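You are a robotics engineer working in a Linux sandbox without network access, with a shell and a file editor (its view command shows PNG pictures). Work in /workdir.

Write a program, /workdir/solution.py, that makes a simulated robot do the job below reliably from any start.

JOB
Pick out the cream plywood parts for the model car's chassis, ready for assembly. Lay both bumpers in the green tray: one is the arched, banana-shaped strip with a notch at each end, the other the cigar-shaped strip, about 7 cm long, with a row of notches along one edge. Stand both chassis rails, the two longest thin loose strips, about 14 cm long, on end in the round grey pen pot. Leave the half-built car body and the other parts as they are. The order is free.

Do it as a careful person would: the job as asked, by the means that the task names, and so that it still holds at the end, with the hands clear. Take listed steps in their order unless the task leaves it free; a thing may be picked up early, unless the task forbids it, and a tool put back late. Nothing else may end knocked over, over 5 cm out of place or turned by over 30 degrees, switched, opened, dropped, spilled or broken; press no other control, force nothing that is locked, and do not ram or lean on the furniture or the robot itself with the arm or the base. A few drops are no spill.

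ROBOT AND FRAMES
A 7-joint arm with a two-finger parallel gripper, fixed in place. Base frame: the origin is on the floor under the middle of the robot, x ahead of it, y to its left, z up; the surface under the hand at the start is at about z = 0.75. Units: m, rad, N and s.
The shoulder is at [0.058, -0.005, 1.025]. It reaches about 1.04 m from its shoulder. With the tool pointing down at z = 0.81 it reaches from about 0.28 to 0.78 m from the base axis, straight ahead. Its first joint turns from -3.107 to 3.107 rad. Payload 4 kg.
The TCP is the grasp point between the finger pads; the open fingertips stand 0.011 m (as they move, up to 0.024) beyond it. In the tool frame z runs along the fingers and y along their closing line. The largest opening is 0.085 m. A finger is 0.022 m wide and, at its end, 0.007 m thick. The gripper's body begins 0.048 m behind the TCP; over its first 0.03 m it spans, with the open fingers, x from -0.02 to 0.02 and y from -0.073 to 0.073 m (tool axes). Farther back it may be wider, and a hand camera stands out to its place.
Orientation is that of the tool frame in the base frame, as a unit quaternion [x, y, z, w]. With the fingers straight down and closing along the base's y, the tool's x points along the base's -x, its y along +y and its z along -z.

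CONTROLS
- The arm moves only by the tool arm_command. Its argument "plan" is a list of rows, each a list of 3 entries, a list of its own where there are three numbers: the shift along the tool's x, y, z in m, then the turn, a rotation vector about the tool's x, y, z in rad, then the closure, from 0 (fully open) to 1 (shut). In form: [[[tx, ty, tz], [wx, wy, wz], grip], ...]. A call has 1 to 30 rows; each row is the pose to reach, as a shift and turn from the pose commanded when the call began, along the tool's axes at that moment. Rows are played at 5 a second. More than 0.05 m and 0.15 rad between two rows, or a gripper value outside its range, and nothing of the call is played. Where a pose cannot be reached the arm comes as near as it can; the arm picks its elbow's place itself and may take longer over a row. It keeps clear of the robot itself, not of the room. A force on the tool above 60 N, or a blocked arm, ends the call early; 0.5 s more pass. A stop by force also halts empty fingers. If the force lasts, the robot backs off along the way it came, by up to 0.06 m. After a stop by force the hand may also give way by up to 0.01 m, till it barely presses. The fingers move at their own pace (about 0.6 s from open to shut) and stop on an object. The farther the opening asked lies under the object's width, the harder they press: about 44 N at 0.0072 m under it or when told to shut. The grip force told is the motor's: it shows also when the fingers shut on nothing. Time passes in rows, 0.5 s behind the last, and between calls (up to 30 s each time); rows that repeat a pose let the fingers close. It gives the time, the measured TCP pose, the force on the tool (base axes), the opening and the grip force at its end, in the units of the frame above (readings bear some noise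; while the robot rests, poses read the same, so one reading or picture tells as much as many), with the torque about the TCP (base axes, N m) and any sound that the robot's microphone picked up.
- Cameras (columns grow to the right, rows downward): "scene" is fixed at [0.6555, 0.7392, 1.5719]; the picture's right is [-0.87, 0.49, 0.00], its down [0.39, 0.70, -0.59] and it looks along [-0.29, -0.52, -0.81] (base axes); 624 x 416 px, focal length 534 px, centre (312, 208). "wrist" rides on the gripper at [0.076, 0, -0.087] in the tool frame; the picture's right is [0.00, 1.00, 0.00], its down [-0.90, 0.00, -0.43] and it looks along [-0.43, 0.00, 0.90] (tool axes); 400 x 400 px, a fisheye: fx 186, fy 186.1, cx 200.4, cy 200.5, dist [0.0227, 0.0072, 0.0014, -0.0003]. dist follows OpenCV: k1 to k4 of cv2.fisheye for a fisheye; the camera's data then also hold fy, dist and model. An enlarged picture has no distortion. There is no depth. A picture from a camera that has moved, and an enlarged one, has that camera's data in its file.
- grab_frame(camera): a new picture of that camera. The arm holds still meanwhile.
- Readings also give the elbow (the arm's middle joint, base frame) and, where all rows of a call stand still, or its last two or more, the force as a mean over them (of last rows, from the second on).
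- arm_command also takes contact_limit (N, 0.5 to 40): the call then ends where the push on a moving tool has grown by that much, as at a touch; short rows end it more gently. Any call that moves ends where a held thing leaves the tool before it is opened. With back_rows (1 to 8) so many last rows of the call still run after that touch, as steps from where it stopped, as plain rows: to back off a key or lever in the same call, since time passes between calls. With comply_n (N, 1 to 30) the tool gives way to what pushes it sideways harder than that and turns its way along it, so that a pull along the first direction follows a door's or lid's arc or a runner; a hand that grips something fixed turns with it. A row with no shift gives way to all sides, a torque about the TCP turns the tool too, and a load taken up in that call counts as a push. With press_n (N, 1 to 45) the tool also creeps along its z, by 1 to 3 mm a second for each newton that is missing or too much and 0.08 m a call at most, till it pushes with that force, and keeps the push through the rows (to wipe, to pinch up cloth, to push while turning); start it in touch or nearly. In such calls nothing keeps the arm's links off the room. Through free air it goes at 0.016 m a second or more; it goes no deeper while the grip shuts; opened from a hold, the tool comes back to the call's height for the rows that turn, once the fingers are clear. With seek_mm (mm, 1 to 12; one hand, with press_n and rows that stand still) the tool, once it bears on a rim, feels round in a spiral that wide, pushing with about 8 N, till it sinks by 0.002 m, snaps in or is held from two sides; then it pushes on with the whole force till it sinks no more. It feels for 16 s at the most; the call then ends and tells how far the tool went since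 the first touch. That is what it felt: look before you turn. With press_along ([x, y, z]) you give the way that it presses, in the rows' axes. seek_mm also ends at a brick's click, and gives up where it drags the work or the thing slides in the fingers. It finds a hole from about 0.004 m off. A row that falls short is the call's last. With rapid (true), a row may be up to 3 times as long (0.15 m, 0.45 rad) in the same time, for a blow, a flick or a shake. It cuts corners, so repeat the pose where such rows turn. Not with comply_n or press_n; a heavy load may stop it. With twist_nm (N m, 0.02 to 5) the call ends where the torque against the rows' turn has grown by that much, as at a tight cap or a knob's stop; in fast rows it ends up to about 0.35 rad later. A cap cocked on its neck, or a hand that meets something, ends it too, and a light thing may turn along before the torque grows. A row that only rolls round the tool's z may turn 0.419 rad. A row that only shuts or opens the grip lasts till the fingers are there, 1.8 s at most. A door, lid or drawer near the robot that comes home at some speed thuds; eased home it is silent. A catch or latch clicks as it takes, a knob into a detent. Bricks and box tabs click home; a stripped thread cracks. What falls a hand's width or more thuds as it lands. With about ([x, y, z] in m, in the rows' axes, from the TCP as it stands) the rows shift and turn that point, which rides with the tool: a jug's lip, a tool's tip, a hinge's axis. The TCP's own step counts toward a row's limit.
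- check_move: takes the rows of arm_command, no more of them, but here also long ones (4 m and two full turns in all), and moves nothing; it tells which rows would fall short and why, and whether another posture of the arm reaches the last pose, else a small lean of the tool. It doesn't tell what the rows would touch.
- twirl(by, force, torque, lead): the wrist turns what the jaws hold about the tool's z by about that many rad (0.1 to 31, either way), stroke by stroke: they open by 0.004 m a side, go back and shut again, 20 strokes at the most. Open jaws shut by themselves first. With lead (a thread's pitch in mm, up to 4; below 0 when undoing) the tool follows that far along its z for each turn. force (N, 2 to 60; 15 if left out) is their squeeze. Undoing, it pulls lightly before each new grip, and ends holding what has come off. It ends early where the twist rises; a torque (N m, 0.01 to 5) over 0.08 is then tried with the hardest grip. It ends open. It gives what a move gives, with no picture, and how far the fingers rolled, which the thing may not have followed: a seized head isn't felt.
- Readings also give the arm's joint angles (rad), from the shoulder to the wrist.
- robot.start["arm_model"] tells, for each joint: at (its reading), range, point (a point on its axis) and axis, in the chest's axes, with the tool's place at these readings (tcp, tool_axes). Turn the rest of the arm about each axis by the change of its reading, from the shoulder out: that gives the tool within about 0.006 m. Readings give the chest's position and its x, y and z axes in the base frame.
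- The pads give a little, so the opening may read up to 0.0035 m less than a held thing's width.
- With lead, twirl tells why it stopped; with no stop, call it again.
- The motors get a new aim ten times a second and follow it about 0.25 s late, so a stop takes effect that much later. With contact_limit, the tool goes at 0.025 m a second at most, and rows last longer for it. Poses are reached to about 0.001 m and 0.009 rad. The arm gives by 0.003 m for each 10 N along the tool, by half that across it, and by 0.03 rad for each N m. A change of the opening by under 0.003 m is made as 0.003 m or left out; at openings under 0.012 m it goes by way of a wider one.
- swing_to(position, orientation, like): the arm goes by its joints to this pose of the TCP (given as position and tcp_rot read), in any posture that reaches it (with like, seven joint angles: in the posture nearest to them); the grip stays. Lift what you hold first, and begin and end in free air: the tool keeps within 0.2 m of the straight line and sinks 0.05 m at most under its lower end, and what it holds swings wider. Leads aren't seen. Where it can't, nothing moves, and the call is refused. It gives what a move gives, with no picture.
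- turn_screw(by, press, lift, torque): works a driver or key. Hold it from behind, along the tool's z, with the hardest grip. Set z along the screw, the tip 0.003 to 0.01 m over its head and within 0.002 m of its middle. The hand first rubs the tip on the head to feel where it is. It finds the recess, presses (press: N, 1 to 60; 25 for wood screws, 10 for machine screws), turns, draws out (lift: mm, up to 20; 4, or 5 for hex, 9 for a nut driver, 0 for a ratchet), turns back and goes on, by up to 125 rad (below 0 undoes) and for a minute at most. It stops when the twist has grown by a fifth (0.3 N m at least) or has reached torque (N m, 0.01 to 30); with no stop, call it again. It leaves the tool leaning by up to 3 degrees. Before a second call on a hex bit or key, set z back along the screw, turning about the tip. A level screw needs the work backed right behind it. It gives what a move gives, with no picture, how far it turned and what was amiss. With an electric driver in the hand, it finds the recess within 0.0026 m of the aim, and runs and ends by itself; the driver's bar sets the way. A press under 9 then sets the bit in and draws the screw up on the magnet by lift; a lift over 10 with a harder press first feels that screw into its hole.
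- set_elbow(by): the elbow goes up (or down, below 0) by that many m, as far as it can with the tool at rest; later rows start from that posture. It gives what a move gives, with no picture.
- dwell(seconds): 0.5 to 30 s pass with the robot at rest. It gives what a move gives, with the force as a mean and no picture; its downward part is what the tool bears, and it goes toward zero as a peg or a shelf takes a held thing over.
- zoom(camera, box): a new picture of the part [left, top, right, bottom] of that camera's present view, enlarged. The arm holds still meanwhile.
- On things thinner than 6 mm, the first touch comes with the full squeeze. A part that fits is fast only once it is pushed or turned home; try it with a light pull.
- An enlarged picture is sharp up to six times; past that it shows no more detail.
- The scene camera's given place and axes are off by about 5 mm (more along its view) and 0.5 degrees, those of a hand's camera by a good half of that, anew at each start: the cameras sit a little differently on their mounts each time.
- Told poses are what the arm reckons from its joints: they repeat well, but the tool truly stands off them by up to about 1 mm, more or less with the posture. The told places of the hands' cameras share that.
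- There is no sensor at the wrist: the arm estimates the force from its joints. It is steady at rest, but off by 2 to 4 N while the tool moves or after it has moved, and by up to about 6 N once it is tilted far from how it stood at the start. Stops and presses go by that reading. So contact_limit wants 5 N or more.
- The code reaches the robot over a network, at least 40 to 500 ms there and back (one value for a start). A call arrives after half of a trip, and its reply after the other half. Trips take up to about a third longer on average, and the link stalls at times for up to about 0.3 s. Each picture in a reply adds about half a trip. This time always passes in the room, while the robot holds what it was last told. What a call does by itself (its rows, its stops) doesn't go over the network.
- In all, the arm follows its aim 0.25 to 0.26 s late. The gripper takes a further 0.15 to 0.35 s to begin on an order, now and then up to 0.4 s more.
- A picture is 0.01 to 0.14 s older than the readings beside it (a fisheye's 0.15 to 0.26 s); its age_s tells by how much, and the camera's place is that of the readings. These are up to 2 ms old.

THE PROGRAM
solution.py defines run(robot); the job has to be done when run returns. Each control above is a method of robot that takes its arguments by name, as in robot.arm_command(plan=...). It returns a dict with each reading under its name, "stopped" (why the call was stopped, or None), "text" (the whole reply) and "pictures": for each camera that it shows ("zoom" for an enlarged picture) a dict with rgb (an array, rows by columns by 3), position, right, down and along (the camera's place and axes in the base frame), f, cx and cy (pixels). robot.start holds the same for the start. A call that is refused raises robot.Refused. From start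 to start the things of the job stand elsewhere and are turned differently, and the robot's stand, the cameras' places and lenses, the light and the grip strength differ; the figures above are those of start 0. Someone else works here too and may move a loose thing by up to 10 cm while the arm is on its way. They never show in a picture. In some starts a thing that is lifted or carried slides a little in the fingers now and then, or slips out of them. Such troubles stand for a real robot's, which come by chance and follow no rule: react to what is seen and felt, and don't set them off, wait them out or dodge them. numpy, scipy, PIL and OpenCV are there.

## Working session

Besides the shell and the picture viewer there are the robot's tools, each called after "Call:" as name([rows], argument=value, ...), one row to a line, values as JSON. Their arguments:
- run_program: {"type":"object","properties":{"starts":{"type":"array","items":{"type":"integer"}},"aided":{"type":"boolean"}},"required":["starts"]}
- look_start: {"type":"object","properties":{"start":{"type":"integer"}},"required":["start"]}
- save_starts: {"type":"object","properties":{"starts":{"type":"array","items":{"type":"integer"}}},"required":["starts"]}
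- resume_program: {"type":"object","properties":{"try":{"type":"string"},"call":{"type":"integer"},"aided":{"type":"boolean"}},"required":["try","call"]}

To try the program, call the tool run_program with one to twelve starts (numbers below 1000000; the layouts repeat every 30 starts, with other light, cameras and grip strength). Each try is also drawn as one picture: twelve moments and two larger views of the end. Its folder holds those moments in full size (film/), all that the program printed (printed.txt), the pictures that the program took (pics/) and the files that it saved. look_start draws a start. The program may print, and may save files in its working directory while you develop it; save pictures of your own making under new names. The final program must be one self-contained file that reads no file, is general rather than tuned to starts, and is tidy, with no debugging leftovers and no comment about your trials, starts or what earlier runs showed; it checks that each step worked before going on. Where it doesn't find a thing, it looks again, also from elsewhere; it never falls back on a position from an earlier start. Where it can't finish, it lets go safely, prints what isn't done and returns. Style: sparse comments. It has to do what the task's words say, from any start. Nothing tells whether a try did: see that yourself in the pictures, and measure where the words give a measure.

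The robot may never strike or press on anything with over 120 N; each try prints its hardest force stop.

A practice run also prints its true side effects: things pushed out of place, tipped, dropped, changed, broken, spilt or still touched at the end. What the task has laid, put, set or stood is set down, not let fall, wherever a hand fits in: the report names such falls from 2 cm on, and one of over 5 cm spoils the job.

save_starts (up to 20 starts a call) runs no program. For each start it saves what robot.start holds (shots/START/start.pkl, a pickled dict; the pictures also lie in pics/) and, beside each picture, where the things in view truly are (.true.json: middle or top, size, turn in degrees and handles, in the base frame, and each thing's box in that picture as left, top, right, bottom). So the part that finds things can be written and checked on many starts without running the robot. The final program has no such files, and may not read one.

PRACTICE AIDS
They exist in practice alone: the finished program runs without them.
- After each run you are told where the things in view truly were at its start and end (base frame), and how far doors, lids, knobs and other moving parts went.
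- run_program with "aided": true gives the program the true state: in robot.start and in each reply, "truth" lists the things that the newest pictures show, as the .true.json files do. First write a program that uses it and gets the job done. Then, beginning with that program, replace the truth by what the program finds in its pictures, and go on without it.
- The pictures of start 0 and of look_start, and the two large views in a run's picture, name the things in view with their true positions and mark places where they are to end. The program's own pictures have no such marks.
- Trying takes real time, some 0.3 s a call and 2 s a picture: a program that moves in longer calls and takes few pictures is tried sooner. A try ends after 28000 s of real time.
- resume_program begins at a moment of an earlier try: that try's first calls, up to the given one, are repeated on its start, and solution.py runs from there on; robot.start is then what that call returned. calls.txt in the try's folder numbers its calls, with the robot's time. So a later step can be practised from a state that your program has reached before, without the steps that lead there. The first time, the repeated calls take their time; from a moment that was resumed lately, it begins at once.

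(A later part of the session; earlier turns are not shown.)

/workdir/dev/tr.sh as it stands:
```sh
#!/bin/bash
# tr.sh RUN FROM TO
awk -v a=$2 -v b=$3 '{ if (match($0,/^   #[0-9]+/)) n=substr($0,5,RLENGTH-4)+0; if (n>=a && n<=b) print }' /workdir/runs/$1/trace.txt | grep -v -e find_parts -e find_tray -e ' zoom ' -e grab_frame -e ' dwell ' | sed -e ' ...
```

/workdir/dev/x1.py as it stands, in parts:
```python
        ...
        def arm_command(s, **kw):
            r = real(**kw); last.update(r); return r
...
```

View /workdir/runs/016_start15/film.png

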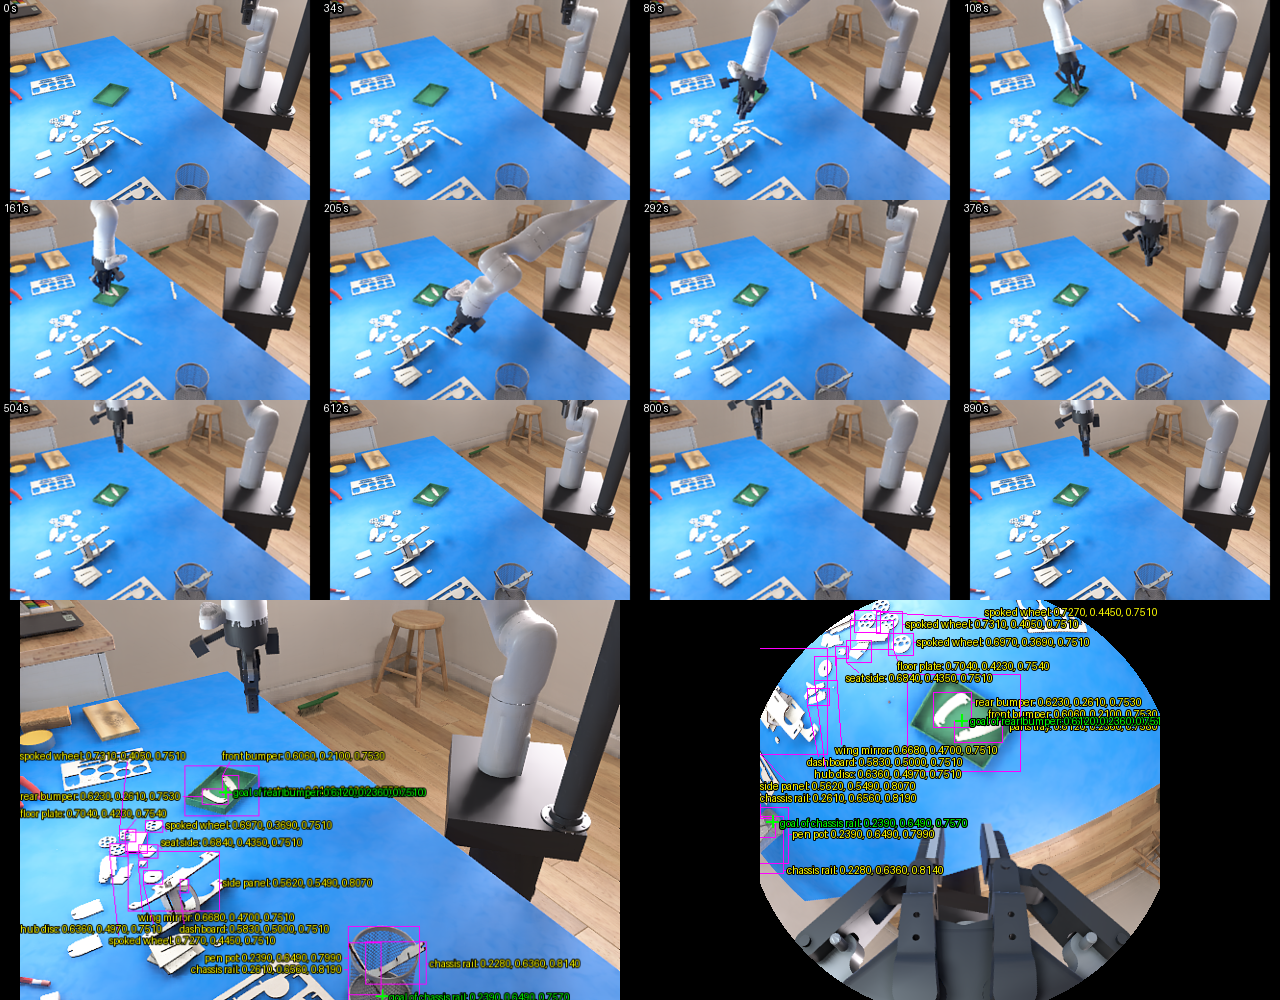

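```bash
cd /workdir && dev/tr.sh 016_start15 88 185 230
```

```text
 find_pot -> [[0.242, 0.6505], 2.0748] (0.6s)
 find -> [<chassi c=[0.48, 0.4514, 0.753] yaw=154.7 pitch=0.0 s=0.970>, view] (8.4s)
   #91 check every row is in reach
 choose_grasp -> Grasp(along=0.0445, facing=-1, tilt=(0.5235987755982988)) (1.6s)
   #92 rows=1 t=198.7 p=[0.4233, 0.4033, 0.9547] gap=0.0252 g=0.0 q=[0.95, 0.62, 0.21, 1.28, -0.13, 1.25, 0.02]  
   #93 rows=16 t=202.5 p=[0.4358, 0.4735, 0.8863] gap=0.0252 g=0.1 q=[1.51, 0.92, 0.73, 1.25, -0.04, 1.06, -1.46]  
 find_pot -> [[0.7298, 0.4253], 0.5229] (0.6s)
   #95 rows=4 t=205.2 p=[0.4358, 0.4729, 0.8055] gap=0.0252 g=0.1 q=[1.51, 1.04, 0.71, 1.31, -0.09, 0.91, -1.49]  
 confirm -> <chassi c=[0.4798, 0.4492, 0.753] yaw=154.7 pitch=0.0 s=0.968> (0.2s)
   #98 rows=1 t=207.8 p=[0.4348, 0.471, 0.8063] gap=0.0252 g=0.1 q=[1.51, 1.03, 0.71, 1.32, -0.09, 0.9, -1.49]  
   #99 rows=6 t=209.6 p=[0.4352, 0.4706, 0.7814] gap=0.0252 g=0.1 q=[1.5, 1.07, 0.7, 1.33, -0.1, 0.86, -1.5]  
   #100 rows=11 t=212.2 p=[0.4354, 0.4712, 0.777] gap=0.0252 g=0.0 q=[1.5, 1.08, 0.7, 1.33, -0.1, 0.85, -1.5] STOP 10: the force on the tool changed by as much as was asked; the commanded po 
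 touch -> 0.0006 (0.0s)
   #101 rows=1 t=214.0 p=[0.4356, 0.4712, 0.7773] gap=0.0122 g=18.8 q=[1.5, 1.08, 0.7, 1.33, -0.1, 0.85, -1.5]  
   #102 rows=1 t=215.0 p=[0.4356, 0.4712, 0.7773] gap=0.0122 g=37.2 q=[1.5, 1.08, 0.7, 1.33, -0.1, 0.85, -1.5]  
   #103 rows=4 t=216.5 p=[0.4346, 0.4706, 0.8064] gap=0.0122 g=38.0 q=[1.51, 1.03, 0.71, 1.32, -0.08, 0.9, -1.49]  
 fit_held -> <chassi c=[0.4797, 0.4498, 0.7834] yaw=155.5 pitch=-1.5 s=0.990> (0.5s)
 route -> [<Pose [0.4349, 0.4704, 0.832] [-25.3, 30.0, 0.0]>, <Pose [0.2125, 0.6835, 1.0156] [-35.4, -28.6, 0.0]>, <Pose [0.2125, 0.6835, 1.0156] [-35.4, -28.6, 0.0]>] (0.1s)
   #106 check every row is in reach
   #107 rows=18 t=223.3 p=[0.2121, 0.6838, 1.0157] gap=0.0122 g=38.6 q=[1.21, 0.96, 0.26, 0.56, -0.71, 1.58, -1.71]  
 fit_held -> <chassi c=[0.2173, 0.682, 0.9604] yaw=149.7 pitch=58.2 s=0.796> (0.5s)
 find_pot -> [[0.2416, 0.6484], 1.9268] (0.4s)
   #111 rows=4 t=227.8 p=[0.2422, 0.6555, 1.0248] gap=0.0122 g=37.8 q=[1.01, 0.9, 0.15, 0.84, -0.94, 1.5, -1.41]  
   #112 rows=29 t=234.2 p=[0.2429, 0.6553, 0.8817] gap=0.0122 g=37.5 q=[1.0, 1.04, 0.1, 1.02, -0.96, 1.29, -1.18]  
   #113 rows=21 t=237.8 p=[0.242, 0.6562, 0.8729] gap=0.0 g=18.9 q=[1.0, 1.05, 0.09, 1.02, -0.97, 1.27, -1.16] STOP 14: the force on the tool changed by as much as was asked; the commanded po 
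>> chassis rail: the part slipped out of the fingers
   #114 rows=4 t=239.2 p=[0.2424, 0.6552, 0.9559] gap=0.0 g=18.8 q=[1.0, 0.95, 0.1, 0.96, -0.93, 1.38, -1.3]  
   #115 rows=21 t=243.6 p=[0.2333, 0.6314, 0.9545] gap=0.0 g=18.6 q=[1.1, 1.28, 0.96, 0.04, -1.49, 2.04, -1.28]  
>> chassis rail: the arm fell short
   #116 rows=2 t=244.8 p=[0.2261, 0.6121, 1.0053] gap=0.0 g=18.4 q=[1.14, 1.13, 0.61, 0.25, -1.08, 2.04, -1.19]  
   #117 swing_to rows=0 t=248.8 p=[0.2162, 0.5847, 1.0051] gap=0.0 g=19.0 q=[1.31, 0.76, 0.02, 0.85, -0.02, 1.52, -0.08]  
   #118 rows=2 t=249.8 p=[0.2159, 0.5853, 0.9549] gap=0.0 g=19.0 q=[1.31, 0.78, 0.01, 0.98, -0.01, 1.38, -0.08]  
 find_pot -> [[0.2412, 0.6512], 1.3878] (0.6s)
   #122 rows=3 t=261.0 p=[0.3, 0.6323, 0.9546] gap=0.0 g=18.8 q=[1.21, 1.04, 0.03, 0.44, -0.03, 1.66, -0.07]  
 find_pot -> [[0.2411, 0.651], 1.6048] (0.8s)
   #126 rows=11 t=269.3 p=[0.1364, 0.3004, 0.9556] gap=0.0 g=18.2 q=[1.26, 0.12, -0.06, 2.05, 0.01, 0.97, -0.19]  
   #127 rows=7 t=271.3 p=[0.1362, 0.2999, 1.1476] gap=0.0 g=18.4 q=[1.23, -0.01, -0.09, 1.54, 0.0, 1.61, -0.18]  
 find_pot -> [[0.2405, 0.6491], 1.6437] (0.6s)
   #133 rows=9 t=314.3 p=[0.3053, 0.1242, 0.9547] gap=0.0 g=18.5 q=[0.77, 0.04, 0.32, 2.15, -0.02, 0.96, -0.05]  
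 find_pot -> [[0.3611, 0.088], 0.4518] (0.7s)
 find -> [<chassi c=[0.3759, 0.1436, 0.753] yaw=107.5 pitch=0.0 s=0.973>, view] (61.2s)
   #137 check every row is in reach
 choose_grasp -> Grasp(along=0.0445, facing=-1, tilt=(0.5235987755982988)) (3.3s)
   #138 rows=1 t=330.8 p=[0.3052, 0.1244, 0.9549] gap=0.0248 g=0.0 q=[0.77, 0.04, 0.32, 2.15, -0.02, 0.96, -0.05]  
   #139 rows=20 t=335.4 p=[0.3611, 0.1906, 0.8861] gap=0.0248 g=0.1 q=[1.18, 0.55, 0.37, 1.88, 0.3, 1.04, -2.29]  
 find_pot -> [[0.3192, 0.1063], 0.4763] (0.4s)
   #141 rows=4 t=337.8 p=[0.3608, 0.1907, 0.8064] gap=0.0248 g=0.0 q=[1.17, 0.71, 0.36, 1.94, 0.28, 0.83, -2.35]  
 confirm -> <chassi c=[0.3736, 0.1407, 0.753] yaw=107.5 pitch=0.0 s=0.971> (0.3s)
   #144 rows=1 t=340.6 p=[0.3591, 0.1885, 0.8065] gap=0.0248 g=0.0 q=[1.18, 0.71, 0.36, 1.96, 0.29, 0.82, -2.35]  
   #145 rows=6 t=342.4 p=[0.3581, 0.1881, 0.7814] gap=0.0248 g=0.0 q=[1.17, 0.77, 0.36, 1.96, 0.28, 0.76, -2.37]  
   #146 rows=11 t=344.4 p=[0.3581, 0.1884, 0.7766] gap=0.0248 g=0.0 q=[1.17, 0.78, 0.36, 1.96, 0.28, 0.74, -2.37] STOP 7: the force on the tool changed by as much as was asked; the commanded pos 
 touch -> 0.0002 (0.0s)
   #147 rows=1 t=345.7 p=[0.3581, 0.1885, 0.777] gap=0.0122 g=16.6 q=[1.18, 0.78, 0.36, 1.96, 0.28, 0.74, -2.37]  
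   #148 rows=1 t=346.5 p=[0.358, 0.1885, 0.777] gap=0.0122 g=38.4 q=[1.18, 0.78, 0.36, 1.96, 0.28, 0.74, -2.37]  
   #149 rows=4 t=347.9 p=[0.3586, 0.1878, 0.8062] gap=0.0122 g=37.7 q=[1.18, 0.71, 0.37, 1.96, 0.28, 0.81, -2.35]  
 fit_held -> <chassi c=[0.3735, 0.1403, 0.7832] yaw=108.7 pitch=-0.9 s=0.994> (0.6s)
 route -> [<Pose [0.3587, 0.188, 0.8066] [-72.5, 30.0, 0.0]>, <Pose [0.2216, 0.6905, 1.016] [-50.3, -28.6, 0.0]>, <Pose [0.2216, 0.6905, 1.016] [-50.3, -28.6, 0.0]>] (0.1s)
   #152 check every row is in reach
   #153 rows=24 t=353.3 p=[0.3059, 0.3791, 0.8855] gap=0.0003 g=0.1 q=[1.18, 0.56, 0.16, 1.66, 0.03, 1.0, -2.17] STOP 10: the held thing left the tool; the commanded pose is now the measured on 
>> chassis rail: the part slipped out of the fingers
   #154 rows=3 t=354.6 p=[0.306, 0.379, 0.9552] gap=0.0003 g=0.0 q=[1.18, 0.47, 0.17, 1.56, 0.04, 1.19, -2.16]  
   #155 rows=21 t=359.5 p=[0.2584, 0.3197, 0.9549] gap=0.0003 g=0.0 q=[0.78, 0.28, -0.3, 1.86, 0.09, 1.02, -0.22]  
 find_pot -> [[0.2382, 0.649], 0.8098] (0.7s)
   #159 rows=3 t=369.3 p=[0.3078, 0.2481, 0.9548] gap=0.0003 g=0.1 q=[0.61, 0.22, -0.21, 1.94, 0.05, 0.99, -0.15]  
 find_pot -> [[0.316, 0.1013], 0.1182] (0.5s)
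 find -> [<chassi c=[0.3667, 0.2967, 0.753] yaw=137.4 pitch=0.0 s=0.971>, view] (9.9s)
   #163 check every row is in reach
 choose_grasp -> Grasp(along=-0.049, facing=1, tilt=(0.5235987755982988)) (1.2s)
   #164 rows=1 t=376.9 p=[0.3076, 0.2486, 0.9549] gap=0.0255 g=0.1 q=[0.61, 0.22, -0.21, 1.93, 0.05, 0.99, -0.16]  
   #165 rows=20 t=381.6 p=[0.406, 0.2598, 0.8855] gap=0.0255 g=0.0 q=[0.0, 0.71, -0.52, 1.64, -0.18, 1.08, 2.06]  
 find_pot -> [[0.5857, 0.5295], 0.1475] (0.6s)
   #167 rows=4 t=384.1 p=[0.4063, 0.2599, 0.8057] gap=0.0255 g=0.1 q=[0.02, 0.85, -0.49, 1.7, -0.14, 0.89, 2.1]  
 confirm -> <chassi c=[0.364, 0.297, 0.753] yaw=137.2 pitch=0.0 s=0.969> (0.2s)
   #170 rows=1 t=386.9 p=[0.4032, 0.2601, 0.8061] gap=0.0255 g=0.1 q=[0.02, 0.85, -0.5, 1.71, -0.14, 0.88, 2.1]  
   #171 rows=6 t=388.7 p=[0.4038, 0.2602, 0.7806] gap=0.0255 g=0.1 q=[0.03, 0.9, -0.47, 1.72, -0.15, 0.83, 2.12]  
   #172 rows=11 t=391.5 p=[0.4037, 0.2598, 0.7757] gap=0.0255 g=0.1 q=[0.03, 0.9, -0.47, 1.72, -0.14, 0.82, 2.13] STOP 11: the force on the tool changed by as much as was asked; the commanded po 
 touch -> -0.0006 (0.0s)
   #173 rows=1 t=392.5 p=[0.4037, 0.2597, 0.776] gap=0.0129 g=14.1 q=[0.03, 0.9, -0.47, 1.72, -0.14, 0.82, 2.13]  
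   #174 rows=1 t=393.5 p=[0.4038, 0.2597, 0.776] gap=0.0129 g=38.2 q=[0.03, 0.9, -0.47, 1.72, -0.14, 0.82, 2.13]  
   #175 rows=4 t=395.0 p=[0.4034, 0.2601, 0.8057] gap=0.0129 g=37.8 q=[0.02, 0.85, -0.49, 1.71, -0.15, 0.88, 2.1]  
 fit_held -> <chassi c=[0.3639, 0.2972, 0.7831] yaw=137.7 pitch=0.1 s=1.000> (0.6s)
 route -> [<Pose [0.4037, 0.2602, 0.8307] [137.2, 30.0, 0.0]>, <Pose [0.2794, 0.6695, 1.02] [219.8, -28.6, 0.0]>, <Pose [0.2794, 0.6695, 1.02] [219.8, -28.6, 0.0]>] (0.1s)
   #178 check every row is in reach
   #179 rows=22 t=402.7 p=[0.2796, 0.6696, 1.0206] gap=0.0119 g=34.5 q=[1.19, 0.75, -0.44, 1.01, 0.72, 1.13, 2.14]  
 fit_held -> <chassi c=[0.2785, 0.6623, 0.9679] yaw=-128.5 pitch=-58.1 s=0.850> (0.7s)
 find_pot -> [[0.2369, 0.648], 1.6092] (0.8s)
 route -> [<Pose [0.2794, 0.6695, 1.02] [219.8, -28.6, 0.0]>, <Pose [0.2742, 0.6663, 1.014] [204.9, -28.6, 0.0]>, <Pose [0.2742, 0.6663, 1.014] [204.9, -28.6, 0.0]>] (0.0s)
   #183 check every row is in reach
   #184 rows=5 t=408.4 p=[0.2744, 0.6661, 1.0146] gap=0.0119 g=34.0 q=[1.3, 0.81, -0.35, 0.9, 0.73, 1.28, 1.91]  
```

```bash
cd /workdir && cat dev/t7.py; python3 dev/t7.py runs/016_start15 | tail -40
```

```text
import sys,pickle; sys.path.insert(0,'/workdir/dev')
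from sol import *
np.set_printoptions(precision=1,suppress=True,linewidth=160)
log=pickle.load(open(sys.argv[1]+'/log.pkl','rb')); last=None; out=[]
for n,(name,kw,r) in enumerate(log):
    if not isinstance(r,dict) or 'position' not in r or name=='dwell': continue
    if r['grasp_force']<8 or r['finger_gap']<0.005:
        if out: print(' '.join(out)); print(); out=[]
        continue
    R=Rotation.from_quat(r['tcp_rot']).as_matrix(); p=np.array(r['position'])
    c=[t for t in r.get('truth',[]) if 'rail' in t['name'] or 'bumper' in t['name']]
    if not c: continue
    t=min(c,key=lambda t:np.linalg.norm(np.array(t['centre'])-p)+(0.1 if abs(t['centre'][2]-0.81)<0.002 and t['tilt']>50 and t['tilt']<58 else 0))
    l=(np.array(t['centre'])-p)@R*1000
    if not out: out.append(t['name'][:7]+' g=%.0f'%r['grasp_force'])
    if len(sys.argv)>2 and n%int(sys.argv[2]): continue
    out.append(f"#{n}({l[0]:.0f},{l[1]:.0f},{l[2]:.0f})")
front b g=18 #33(-12,-1,23) #34(-11,-1,24) #35(-12,-1,23) #39(-9,-0,23) #43(-9,-0,23) #44(-8,-0,23) #45(-9,-1,24)

rear bu g=18 #67(12,-4,22) #68(12,-4,22) #69(12,-4,23) #73(12,-3,23) #77(12,-3,24) #78(13,-4,23) #79(12,-4,23)

chassis g=19 #101(29,2,46) #102(29,2,46) #103(29,1,46) #107(29,-0,46) #111(29,-0,46) #112(29,-0,47)

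chassis g=17 #147(29,1,47) #148(29,1,47) #149(30,0,46)

chassis g=14 #173(32,-1,48) #174(32,-1,48) #175(33,-1,48) #179(27,-6,44) #184(27,-6,45) #188(27,-6,45) #189(27,-6,45) #190(27,-6,43)
```

```bash
cd /workdir && python3 dev/t5.py runs/016_start14 runs/016_start15 runs/016_start8 runs/016_start0 runs/016_start25 | cut -c1-150
```

```text
runs/016_start14 130 1 1 [([0.382, 0.44, 0.81], 54)] [array([0.392, 0.438, 0.813])]
runs/016_start14 174 2 1 [([0.382, 0.44, 0.81], 54), ([0.389, 0.45, 0.813], 58)] [array([0.392, 0.438, 0.813])]
runs/016_start14 178 2 1 [([0.382, 0.44, 0.81], 54), ([0.389, 0.45, 0.813], 58)] [array([0.409, 0.445, 0.821])]
runs/016_start14 182 2 1 [([0.382, 0.44, 0.81], 54), ([0.389, 0.45, 0.813], 58)] [array([0.407, 0.436, 0.821])]
runs/016_start14 194 2 1 [([0.382, 0.44, 0.81], 54), ([0.389, 0.45, 0.813], 58)] [array([0.39 , 0.438, 0.812])]
runs/016_start14 247 2 1 [([0.382, 0.44, 0.81], 54), ([0.389, 0.45, 0.813], 58)] [array([0.391, 0.436, 0.813])]
runs/016_start14 259 2 0 [([0.382, 0.44, 0.81], 54), ([0.389, 0.45, 0.813], 58)] []
runs/016_start14 263 2 1 [([0.382, 0.44, 0.81], 54), ([0.389, 0.45, 0.813], 58)] [array([0.409, 0.445, 0.821])]
runs/016_start14 314 2 1 [([0.382, 0.44, 0.81], 54), ([0.389, 0.45, 0.813], 58)] [array([0.391, 0.436, 0.813])]
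runs/016_start15 121 1 1 [([0.232, 0.641, 0.811], 55)] [array([0.232, 0.644, 0.809])]
runs/016_start15 199 2 2 [([0.261, 0.656, 0.819], 69), ([0.228, 0.636, 0.814], 69)] [array([0.259, 0.655, 0.815]), array([0.207, 0.641, 0.82 ])]
runs/016_start15 242 2 1 [([0.261, 0.656, 0.819], 69), ([0.228, 0.636, 0.814], 69)] [array([0.254, 0.651, 0.812])]
runs/016_start15 252 2 2 [([0.261, 0.656, 0.819], 69), ([0.228, 0.636, 0.814], 69)] [array([0.262, 0.658, 0.818]), array([0.225, 0.638, 0.811])]
runs/016_start15 264 2 2 [([0.261, 0.656, 0.819], 69), ([0.228, 0.636, 0.814], 69)] [array([0.262, 0.657, 0.817]), array([0.217, 0.642, 0.815])]
runs/016_start15 303 2 1 [([0.261, 0.656, 0.819], 69), ([0.228, 0.636, 0.814], 69)] [array([0.25, 0.65, 0.81])]
runs/016_start15 313 2 2 [([0.261, 0.656, 0.819], 69), ([0.228, 0.636, 0.814], 69)] [array([0.259, 0.655, 0.815]), array([0.214, 0.644, 0.817])]
runs/016_start15 325 2 2 [([0.261, 0.656, 0.819], 69), ([0.228, 0.636, 0.814], 69)] [array([0.262, 0.658, 0.818]), array([0.225, 0.638, 0.811])]
runs/016_start15 366 2 1 [([0.261, 0.656, 0.819], 69), ([0.228, 0.636, 0.814], 69)] [array([0.254, 0.651, 0.812])]
runs/016_start15 376 2 2 [([0.261, 0.656, 0.819], 69), ([0.228, 0.636, 0.814], 69)] [array([0.262, 0.658, 0.818]), array([0.228, 0.636, 0.811])]
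runs/016_start8 126 1 1 [([0.454, 0.43, 0.81], 54)] [array([0.453, 0.428, 0.808])]
runs/016_start8 161 2 2 [([0.454, 0.43, 0.81], 54), ([0.479, 0.414, 0.819], 71)] [array([0.453, 0.43 , 0.809]), array([0.48 , 0.416, 0.817])]
runs/016_start0 127 1 1 [([0.506, 0.39, 0.819], 69)] [array([0.507, 0.394, 0.815])]
runs/016_start0 163 2 2 [([0.506, 0.388, 0.819], 71), ([0.492, 0.417, 0.811], 55)] [array([0.49 , 0.425, 0.813]), array([0.509, 0.39 , 0.817])]
runs/016_start25 140 1 1 [([0.266, 0.586, 0.819], 71)] [array([0.27 , 0.586, 0.816])]
runs/016_start25 176 2 2 [([0.266, 0.586, 0.819], 71), ([0.285, 0.57, 0.81], 54)] [array([0.284, 0.57 , 0.808]), array([0.264, 0.588, 0.819])]
```

View /workdir/dev/o.png

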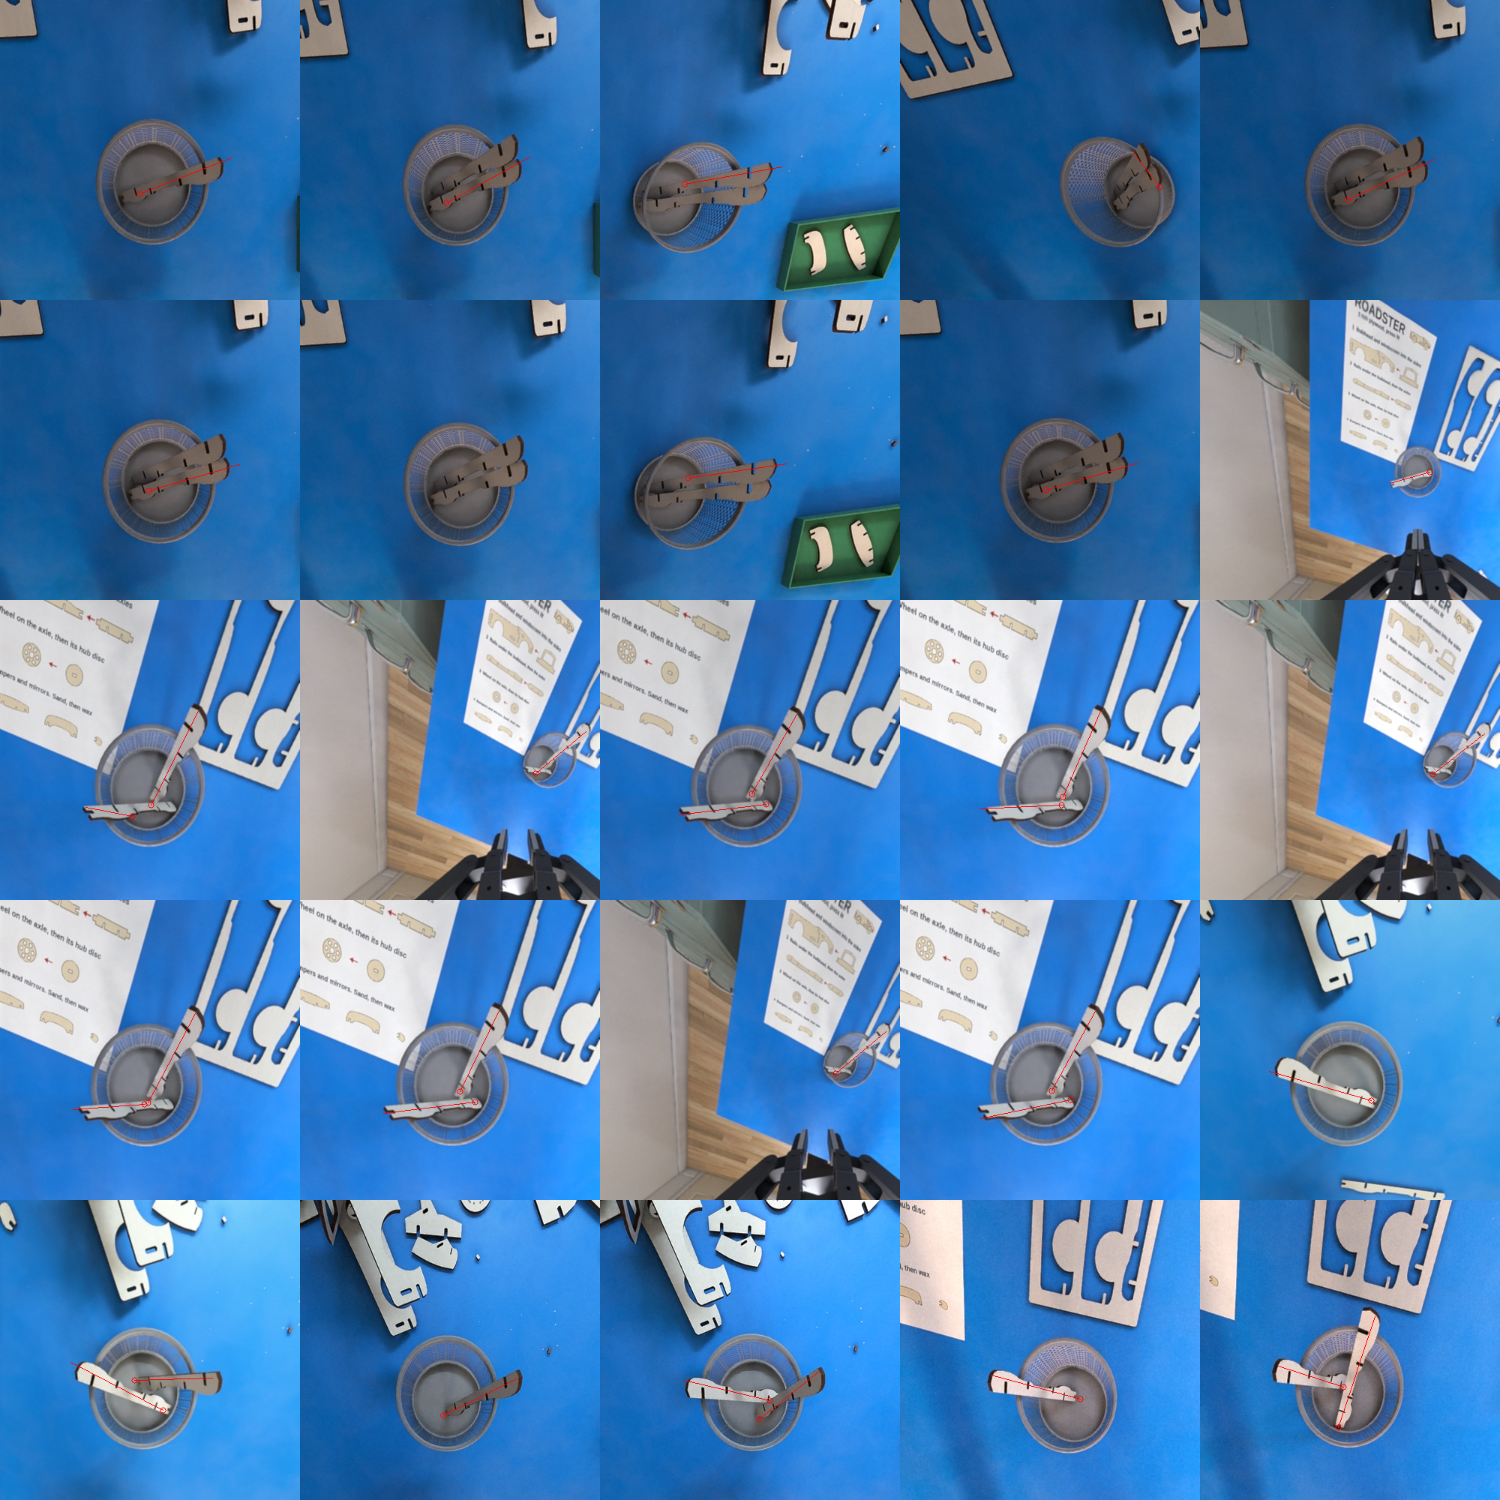

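```bash
cd /workdir && cp solution.py dev/solution_keep.py && cat > solution.py <<'EOF'
import numpy as np
from scipy.spatial.transform import Rotation
def run(robot):
    R = Rotation.from_quat(robot.start["tcp_rot"]).as_matrix()
    d = np.array([0, 0, -1.0]) @ R
    r = robot.arm_command(plan=[[(d * k * 0.02).tolist(), [0, 0, 0], 1.0] for k in (1, 2, 3)])
    r = robot.arm_command(plan=[[[0, 0, 0], [0, 0, 0], 0.7]] * 3)
    print(r["text"][:400])
    r = robot.arm_command(plan=[[(-d * k * 0.02).tolist(), [0, 0, 0], 0.7] for k in (1, 2, 3)])
EOF
head -5 runs/016_start15/calls.txt; sed -n 110,114p runs/016_start15/calls.txt | cut -c1-200
```

```text
1 0.2 s grab_frame
2 1.1 s zoom
3 11.1 s zoom
4 21.9 s zoom
5 33.5 s zoom
110 225.6 s grab_frame
111 227.8 s arm_command
112 234.2 s arm_command
113 237.8 s arm_command
114 239.2 s arm_command
```

Call:
resume_program(try="016_start15", call=111, aided=true)

```text
start 15: the program ran to its end; ended at 232 s after 3 calls; force stops 0; side effects: none; picture: runs/017_start15/film.png
truly, at the start (base frame, m): front bumper middle [0.577, 0.403, 0.751], turned 33.0 degrees; parts tray top [0.612, 0.236, 0.751], turned 79.0 degrees; rear bumper middle [0.571, 0.444, 0.751], turned -4.0 degrees; chassis rail middle [0.373, 0.142, 0.751], turned 107.0 degrees; pen pot middle [0.239, 0.649, 0.799], turned 130.0 degrees; chassis rail middle [0.477, 0.449, 0.751], turned 155.0 degrees
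truly, at the end (base frame, m): front bumper middle [0.606, 0.21, 0.753], turned 130.0 degrees; parts tray top [0.612, 0.236, 0.751], turned 79.0 degrees; rear bumper middle [0.623, 0.261, 0.753], turned -27.0 degrees; pen pot middle [0.239, 0.649, 0.799], turned 130.0 degrees; chassis rail middle [0.232, 0.652, 0.81], turned -159.0 degrees; spent plywood sheet middle [0.385, 0.704, 0.751], turned 52.0 degrees; instruction sheet middle [0.219, 0.806, 0.75], its own corners [[0.094, 0.775, 0.75], [0.206, 0.678, 0.751], [0.344, 0.837, 0.75], [0.232, 0.934, 0.75]], 100% lying open; wing mirror middle [0.479, 0.605, 0.751], turned 85.0 degrees; boot lid middle [0.531, 0.642, 0.757], turned -29.0 degrees; windscreen frame middle [0.542, 0.568, 0.789], turned 153.0 degrees; belly plate middle [0.529, 0.633, 0.751], turned -33.0 degrees; bonnet middle [0.537, 0.634, 0.76], turned -44.0 degrees; side panel middle [0.562, 0.549, 0.807], turned 63.0 degrees; roof panel middle [0.538, 0.639, 0.754], turned -13.0 degrees; side panel middle [0.547, 0.556, 0.757], turned 63.0 degrees; bulkhead middle [0.572, 0.57, 0.78], turned 153.0 degrees
t: 230.6
position: [0.2431, 0.6558, 0.9639]
tcp_rot: [0.873, -0.278, -0.382, -0.121]
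ft_force: [1.5, 0.3, -0.3]
mean force: [1.46, 0.25, -0.26]
wrist_torque: [-0.15, 0.09, 0.02]
finger_gap: 0.0255
grasp_force: 0.1
joint angles: [1.007, 0.946, 0.127, 0.941, -0.948, 1.401, -1.304]
elbow: [0.247, 0.2858, 1.2701]
joints allow a turn about the tool's z of: [1.745, -5.061]
chest position: [-0.0, 0.0002,
```

```bash
cd /workdir && cp dev/solution_keep.py solution.py && ls runs/014_start25 && grep -n -B6 "slipped" runs/014_start25/printed.txt | grep -v "zoom\|grab_frame\|dwell" | cut -c1-220 | head -60; python3 dev/t7.py runs/014_start25 | cut -c1-1500
```

```text
calls.txt
film
film.png
log.pkl
pics
printed.txt
solution.py
trace.txt
7-#409 chassis rail: there is no way into the pot
8-#442 chassis rail: there is no way into the pot
9-#473 chassis rail: there is no way into the pot
10-#503 chassis rail: there is no way into the pot
11-#533 chassis rail: there is no way into the pot
12-#617 chassis rail: it could not be put into the pot
13:#619 while backing off: the part slipped out of the fingers
14:#721 chassis rail: the part slipped out of the fingers
front b g=19 #35(-10,-1,24) #36(-10,-1,24) #37(-10,-0,24) #41(-9,-0,24) #45(-9,-0,24) #46(-9,0,24) #47(-9,-1,25)

rear bu g=18 #69(-17,3,23) #70(-17,3,23) #71(-17,4,23) #75(-17,2,22) #79(-17,2,23) #80(-17,2,22) #81(-17,3,23)

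chassis g=17 #103(37,-1,52) #104(37,-1,52) #105(37,0,51) #109(33,2,57) #110(34,2,57) #115(34,1,57) #119(33,1,57) #120(34,1,57) #121(34,1,57)

chassis g=17 #145(39,1,52) #146(39,1,52) #147(39,1,52) #151(39,-0,52) #152(39,-0,51) #153(39,1,52) #154(39,0,52)

chassis g=16 #177(45,-1,44) #178(45,-1,44) #179(44,0,43) #183(45,-0,43) #184(45,-0,43) #185(45,-0,43) #186(45,0,44)

chassis g=17 #207(34,0,58) #208(34,0,58) #209(34,0,57) #213(34,-0,58) #214(32,0,59) #215(32,1,59) #216(34,1,58)

chassis g=17 #237(50,-0,36) #238(50,-0,36) #239(50,0,36) #243(50,0,36) #244(49,-0,36) #245(50,-0,36) #246(49,1,36)

chassis g=16 #267(38,-0,52) #268(38,-0,52) #269(39,0,52) #273(39,0,51) #274(39,1,52) #275(39,0,52) #276(38,0,52)

chassis g=18 #297(42,2,54) #298(42,2,54) #299(42,3,54) #303(43,3,54) #307(42,2,54) #308(43,2,54) #309(43,2,52) #311(43,3,52) #313(43,3,52) #317(43,2,53) #318(44,2,52) #319(44,2,52) #321(44,2,51) #323(44,3,52) #327(44,2,52) #328(43,2,52) #329(44,2,51) #331(45,2,53) #333(44,2,53) #337(44,1,53) #338(43,2,53) #339(44,3,51) #341(45,3,51) #343(45,3,52) #347(45,2,51) #348(45,2,51) #349(45,3,51) #351(44,2,51) #353(45,3,51) #357(45,3,50) #358(45,3,51) #359(45,3,51) #361(45,3,51) #362(45,2,50) #363(45,3,50) #364(45,2,50) #365(46,2,48)

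chassis g=17 #404(39,-0,52) #405(39,-0,52) #406(39,-0,51) #410(39,-0,51) #411(39,-0,51) #412(39,-0,52) #413(39,-0,52)

chassis g=17 #436(44,0,43) #437(44,0,43) #438(44,0,43) #443(45,-0,43) #444(45,0,43) #445(45,0,43) #446(44,1,44)

chassis g=18 #467(34,1,58) #468(34,1,58) #469(34,0,58) #474(33,0,58) #475(34,0,58) #476(33,0,58) #477(33,-0,58)

chassis g=17 #498(50,1,35) #499(50,1,35) #500(50,0,36) #504(50,0,36) #505(50,1,36) #506(50,1,36) #507(50,1,35)

chassis g=17 #528(39,0,52) #529(39,0,52) #530(39,1,52) #534(39,0,51) #535(39,0,51) #536(39,0,52) #537(39,0,52)

chassis g=18 #558(42,2,54) #559(41,2,54) #560(42,2,54) #564(39,2,58) #569(40,2,58) #573(40,2,57) #574(40,2,58) #575(40,2,57) #577(40,2,57) #579(40,2,57) #583(40,3,57) #584(40,2,57) #585(40,2,57) #587(40,2,58) #589(41,2,58) #593(40,2,59) #594(41,2,58) #595(41,2,58) #597(40,2,58) #599(40,2,59) #603(41,1,58) #604(40,2,59) #605(41,2,58) #607(42,2,61) #609(42,3,61) #613(42,2,61) #614(42,2,61) #615(42,2,60) #617(42,2,61) #618(42,2,61)

chassis g=19 #657(41,2,54) #658(41,3,54) #659(41,2,53) #663(42,2,53) #667(42,2,53) #668(42,3,54) #669(42,2,53) #671(42,3,53) #673(42,2,53) #677(43,2,54) #678(42,2,54) #679(42,2,54) #681(42,2,54) #683(43,2,54) #687(42,2,54) #688(42,2,53) #689(43,2,53) #691(43,2,53) #693(43,1,54) #697(43,1,53) #698(43,2,53) #699(43,1,52) #701(44,2,52) #703(43,2,52) #707(44,2,53) #708(44,2,53) #709(44,2,52) #711(45,1,54) #713(45,2,55) #717(45,1,55) #718(45,2,55) #719(46,2,55)
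```

```bash
cd /workdir && for r in 016_start25 016_start0 016_start14 016_start8 014_start1 014_start3; do echo == $r; python3 dev/t7.py runs/$r | grep . | cut -c1-400; grep "choose_grasp" runs/$r/trace.txt | cut -c1-100; done
```

```text
== 016_start25
front b g=23 #36(-9,-1,25) #37(-8,-0,24) #41(-10,-0,24) #45(-10,-1,24) #46(-10,-0,24) #47(-11,-0,24)
rear bu g=19 #69(-15,4,22) #70(-15,4,22) #71(-16,3,23) #75(-15,3,23) #79(-15,3,23) #80(-16,3,23) #81(-16,3,22)
chassis g=18 #103(32,-0,49) #104(32,-0,49) #105(32,-1,48) #109(24,-4,45) #110(24,-4,44) #115(24,-4,44) #119(25,-4,45) #120(25,-4,44) #121(25,-4,44)
chassis g=18 #155(32,-0,48) #156(32,-0,48) #157(32,-0,47) #161(32,-0,47) #165(32,-1,47) #166(32,-0,48) #167(33,-1,46)
 choose_grasp -> Grasp(along=0.0, facing=1, tilt=np.float64(0.3665191429188092)) (0.6s)
 choose_grasp -> Grasp(along=0.012, facing=1, tilt=np.float64(0.15707963267948966)) (1.4s)
 choose_grasp -> Grasp(along=-0.049, facing=1, tilt=np.float64(0.5235987755982988)) (0.5s)
 choose_grasp -> Grasp(along=-0.049, facing=1, tilt=np.float64(0.5235987755982988)) (0.9s)
== 016_start0
front b g=17 #33(-2,0,24) #34(-1,0,25) #35(-2,-0,25) #39(-2,0,24) #43(-2,1,25) #44(-2,0,25) #45(-1,-0,25)
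rear bu g=17 #67(3,3,24) #68(3,3,25) #69(2,3,24) #73(2,3,24) #74(3,4,24) #79(2,3,24) #83(2,3,24) #84(2,4,24) #85(2,3,24)
chassis g=16 #107(43,0,35) #108(43,1,35) #109(43,-0,34) #113(43,0,35) #117(43,0,35) #118(43,-1,34) #119(43,-0,34)
chassis g=17 #143(32,-0,47) #144(32,-0,47) #145(32,-0,47) #149(32,-0,48) #153(31,-1,47) #154(32,0,47) #155(31,-1,47)
 choose_grasp -> Grasp(along=0.0, facing=1, tilt=np.float64(-0.15707963267948966)) (1.3s)
 choose_grasp -> Grasp(along=-0.004, facing=1, tilt=np.float64(-0.15707963267948966)) (2.0s)
 choose_grasp -> Grasp(along=-0.049, facing=1, tilt=np.float64(0.20943951023931956)) (0.8s)
 choose_grasp -> Grasp(along=-0.049, facing=1, tilt=np.float64(0.5235987755982988)) (1.4s)
== 016_start14
front b g=17 #33(-9,-0,24) #34(-9,-0,24) #35(-9,-0,24) #39(-8,1,24) #43(-8,1,24) #44(-9,-0,24) #45(-9,0,24)
rear bu g=36 #70(14,-3,24) #71(14,-3,24) #72(13,-3,24) #76(14,-3,23) #80(14,-4,23) #81(13,-3,24) #82(14,-3,24)
chassis g=19 #104(32,-0,47) #105(32,-0,47) #106(32,-0,47) #110(28,-4,45) #111(27,-5,46) #116(28,-4,45) #120(28,-5,45) #121(27,-4,45) #122(27,-5,45)
chassis g=20 #145(32,-1,48) #146(32,-1,48) #147(32,-0,48) #151(33,-1,48) #155(32,-1,47) #156(30,-2,46) #157(31,-3,46)
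 choose_grasp -> Grasp(along=0.0, facing=1, tilt=np.float64(0.3665191429188092)) (1.4s)
 choose_grasp -> Grasp(along=0.012, facing=-1, tilt=np.float64(-0.15707963267948966)) (1.4s)
 choose_grasp -> Grasp(along=-0.049, facing=1, tilt=np.float64(0.5235987755982988)) (0.4s)
 choose_grasp -> Grasp(along=-0.049, facing=1, tilt=np.float64(0.5235987755982988)) (0.7s)
== 016_start8
front b g=21 #33(-3,-0,26) #34(-3,-0,26) #35(-2,0,26) #39(-3,1,26) #43(-3,1,26) #44(-2,0,26) #45(-2,1,26)
rear bu g=20 #67(-17,4,23) #68(-17,4,22) #69(-17,5,23) #73(-18,4,22) #78(-17,3,23) #82(-17,4,23) #83(-17,4,23) #84(-17,4,23)
chassis g=17 #106(30,1,48) #107(31,1,48) #108(31,1,47) #112(32,1,48) #116(30,1,48) #117(31,1,47) #118(31,1,46)
chassis g=15 #141(33,-1,49) #142(33,-1,49) #143(33,-1,49) #147(34,-1,48) #151(34,-1,48) #152(34,-1,48) #153(34,-1,47)
 choose_grasp -> Grasp(along=-0.004, facing=1, tilt=np.float64(0.24434609527920614)) (0.9s)
 choose_grasp -> Grasp(along=0.012, facing=1, tilt=np.float64(0.15707963267948966)) (1.5s)
 choose_grasp -> Grasp(along=-0.049, facing=1, tilt=np.float64(0.5235987755982988)) (0.8s)
 choose_grasp -> Grasp(along=-0.049, facing=1, tilt=np.float64(0.5235987755982988)) (1.5s)
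== 014_start1
front b g=19 #33(-8,-0,24) #34(-8,-0,24) #35(-9,-0,24) #39(-9,-0,24) #43(-9,0,24) #44(-9,0,23) #45(-9,0,24)
rear bu g=19 #67(-15,4,22) #68(-15,4,22) #69(-15,4,22) #73(-14,4,22) #77(-14,3,22) #78(-15,4,22) #79(-14,4,22)
chassis g=20 #101(39,-0,52) #102(39,-0,52) #103(39,-0,51) #107(39,-1,51) #111(39,-0,52) #112(39,-1,51) #113(40,0,50)
chassis g=14 #138(44,-0,43) #139(44,-0,43) #140(45,0,43) #144(45,-0,43) #148(45,-0,43) #149(44,0,43) #150(45,0,42)
 choose_grasp -> Grasp(along=0.0, facing=1, tilt=np.float64(0.3665191429188092)) (0.9s)
 choose_grasp -> Grasp(along=0.012, facing=1, tilt=np.float64(0.15707963267948966)) (1.5s)
 choose_grasp -> Grasp(along=-0.057, facing=1, tilt=np.float64(0.5235987755982988)) (0.3s)
 choose_grasp -> Grasp(along=-0.057, facing=1, tilt=np.float64(0.3490658503988659)) (0.6s)
== 014_start3
front b g=19 #33(-7,0,24) #34(-7,0,24) #35(-7,-0,24) #39(-7,-1,23) #43(-7,1,24) #44(-8,0,23) #45(-7,1,24)
rear bu g=17 #68(0,-3,25) #69(0,-4,25) #70(-0,-3,25) #74(-0,-4,25) #78(-0,-4,25) #79(-0,-3,25) #80(-0,-4,25)
chassis g=17 #107(39,0,51) #108(39,0,51) #109(39,1,51) #124(38,1,51) #125(38,1,51) #126(38,1,51) #127(38,1,51)
chassis g=20 #148(42,1,53) #149(42,1,53) #150(42,1,53) #154(41,2,53) #158(42,1,53) #159(42,2,53) #160(42,2,52)
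chassis g=18 #187(39,1,52) #188(39,1,52) #189(39,1,52) #193(39,1,52) #197(38,1,52) #198(39,1,52) #199(39,1,51)
 choose_grasp -> Grasp(along=0.0, facing=1, tilt=np.float64(0.24434609527920614)) (1.2s)
 choose_grasp -> Grasp(along=0.008, facing=-1, tilt=np.float64(0.24434609527920614)) (2.6s)
 choose_grasp -> Grasp(along=-0.057, facing=1, tilt=np.float64(0.5235987755982988)) (1.5s)
 choose_grasp -> Grasp(along=0.061, facing=-1, tilt=np.float64(0.5235987755982988)) (0.2s)
 choose_grasp -> Grasp(along=-0.057, facing=1, tilt=np.float64(0.5235987755982988)) (0.8s)
```

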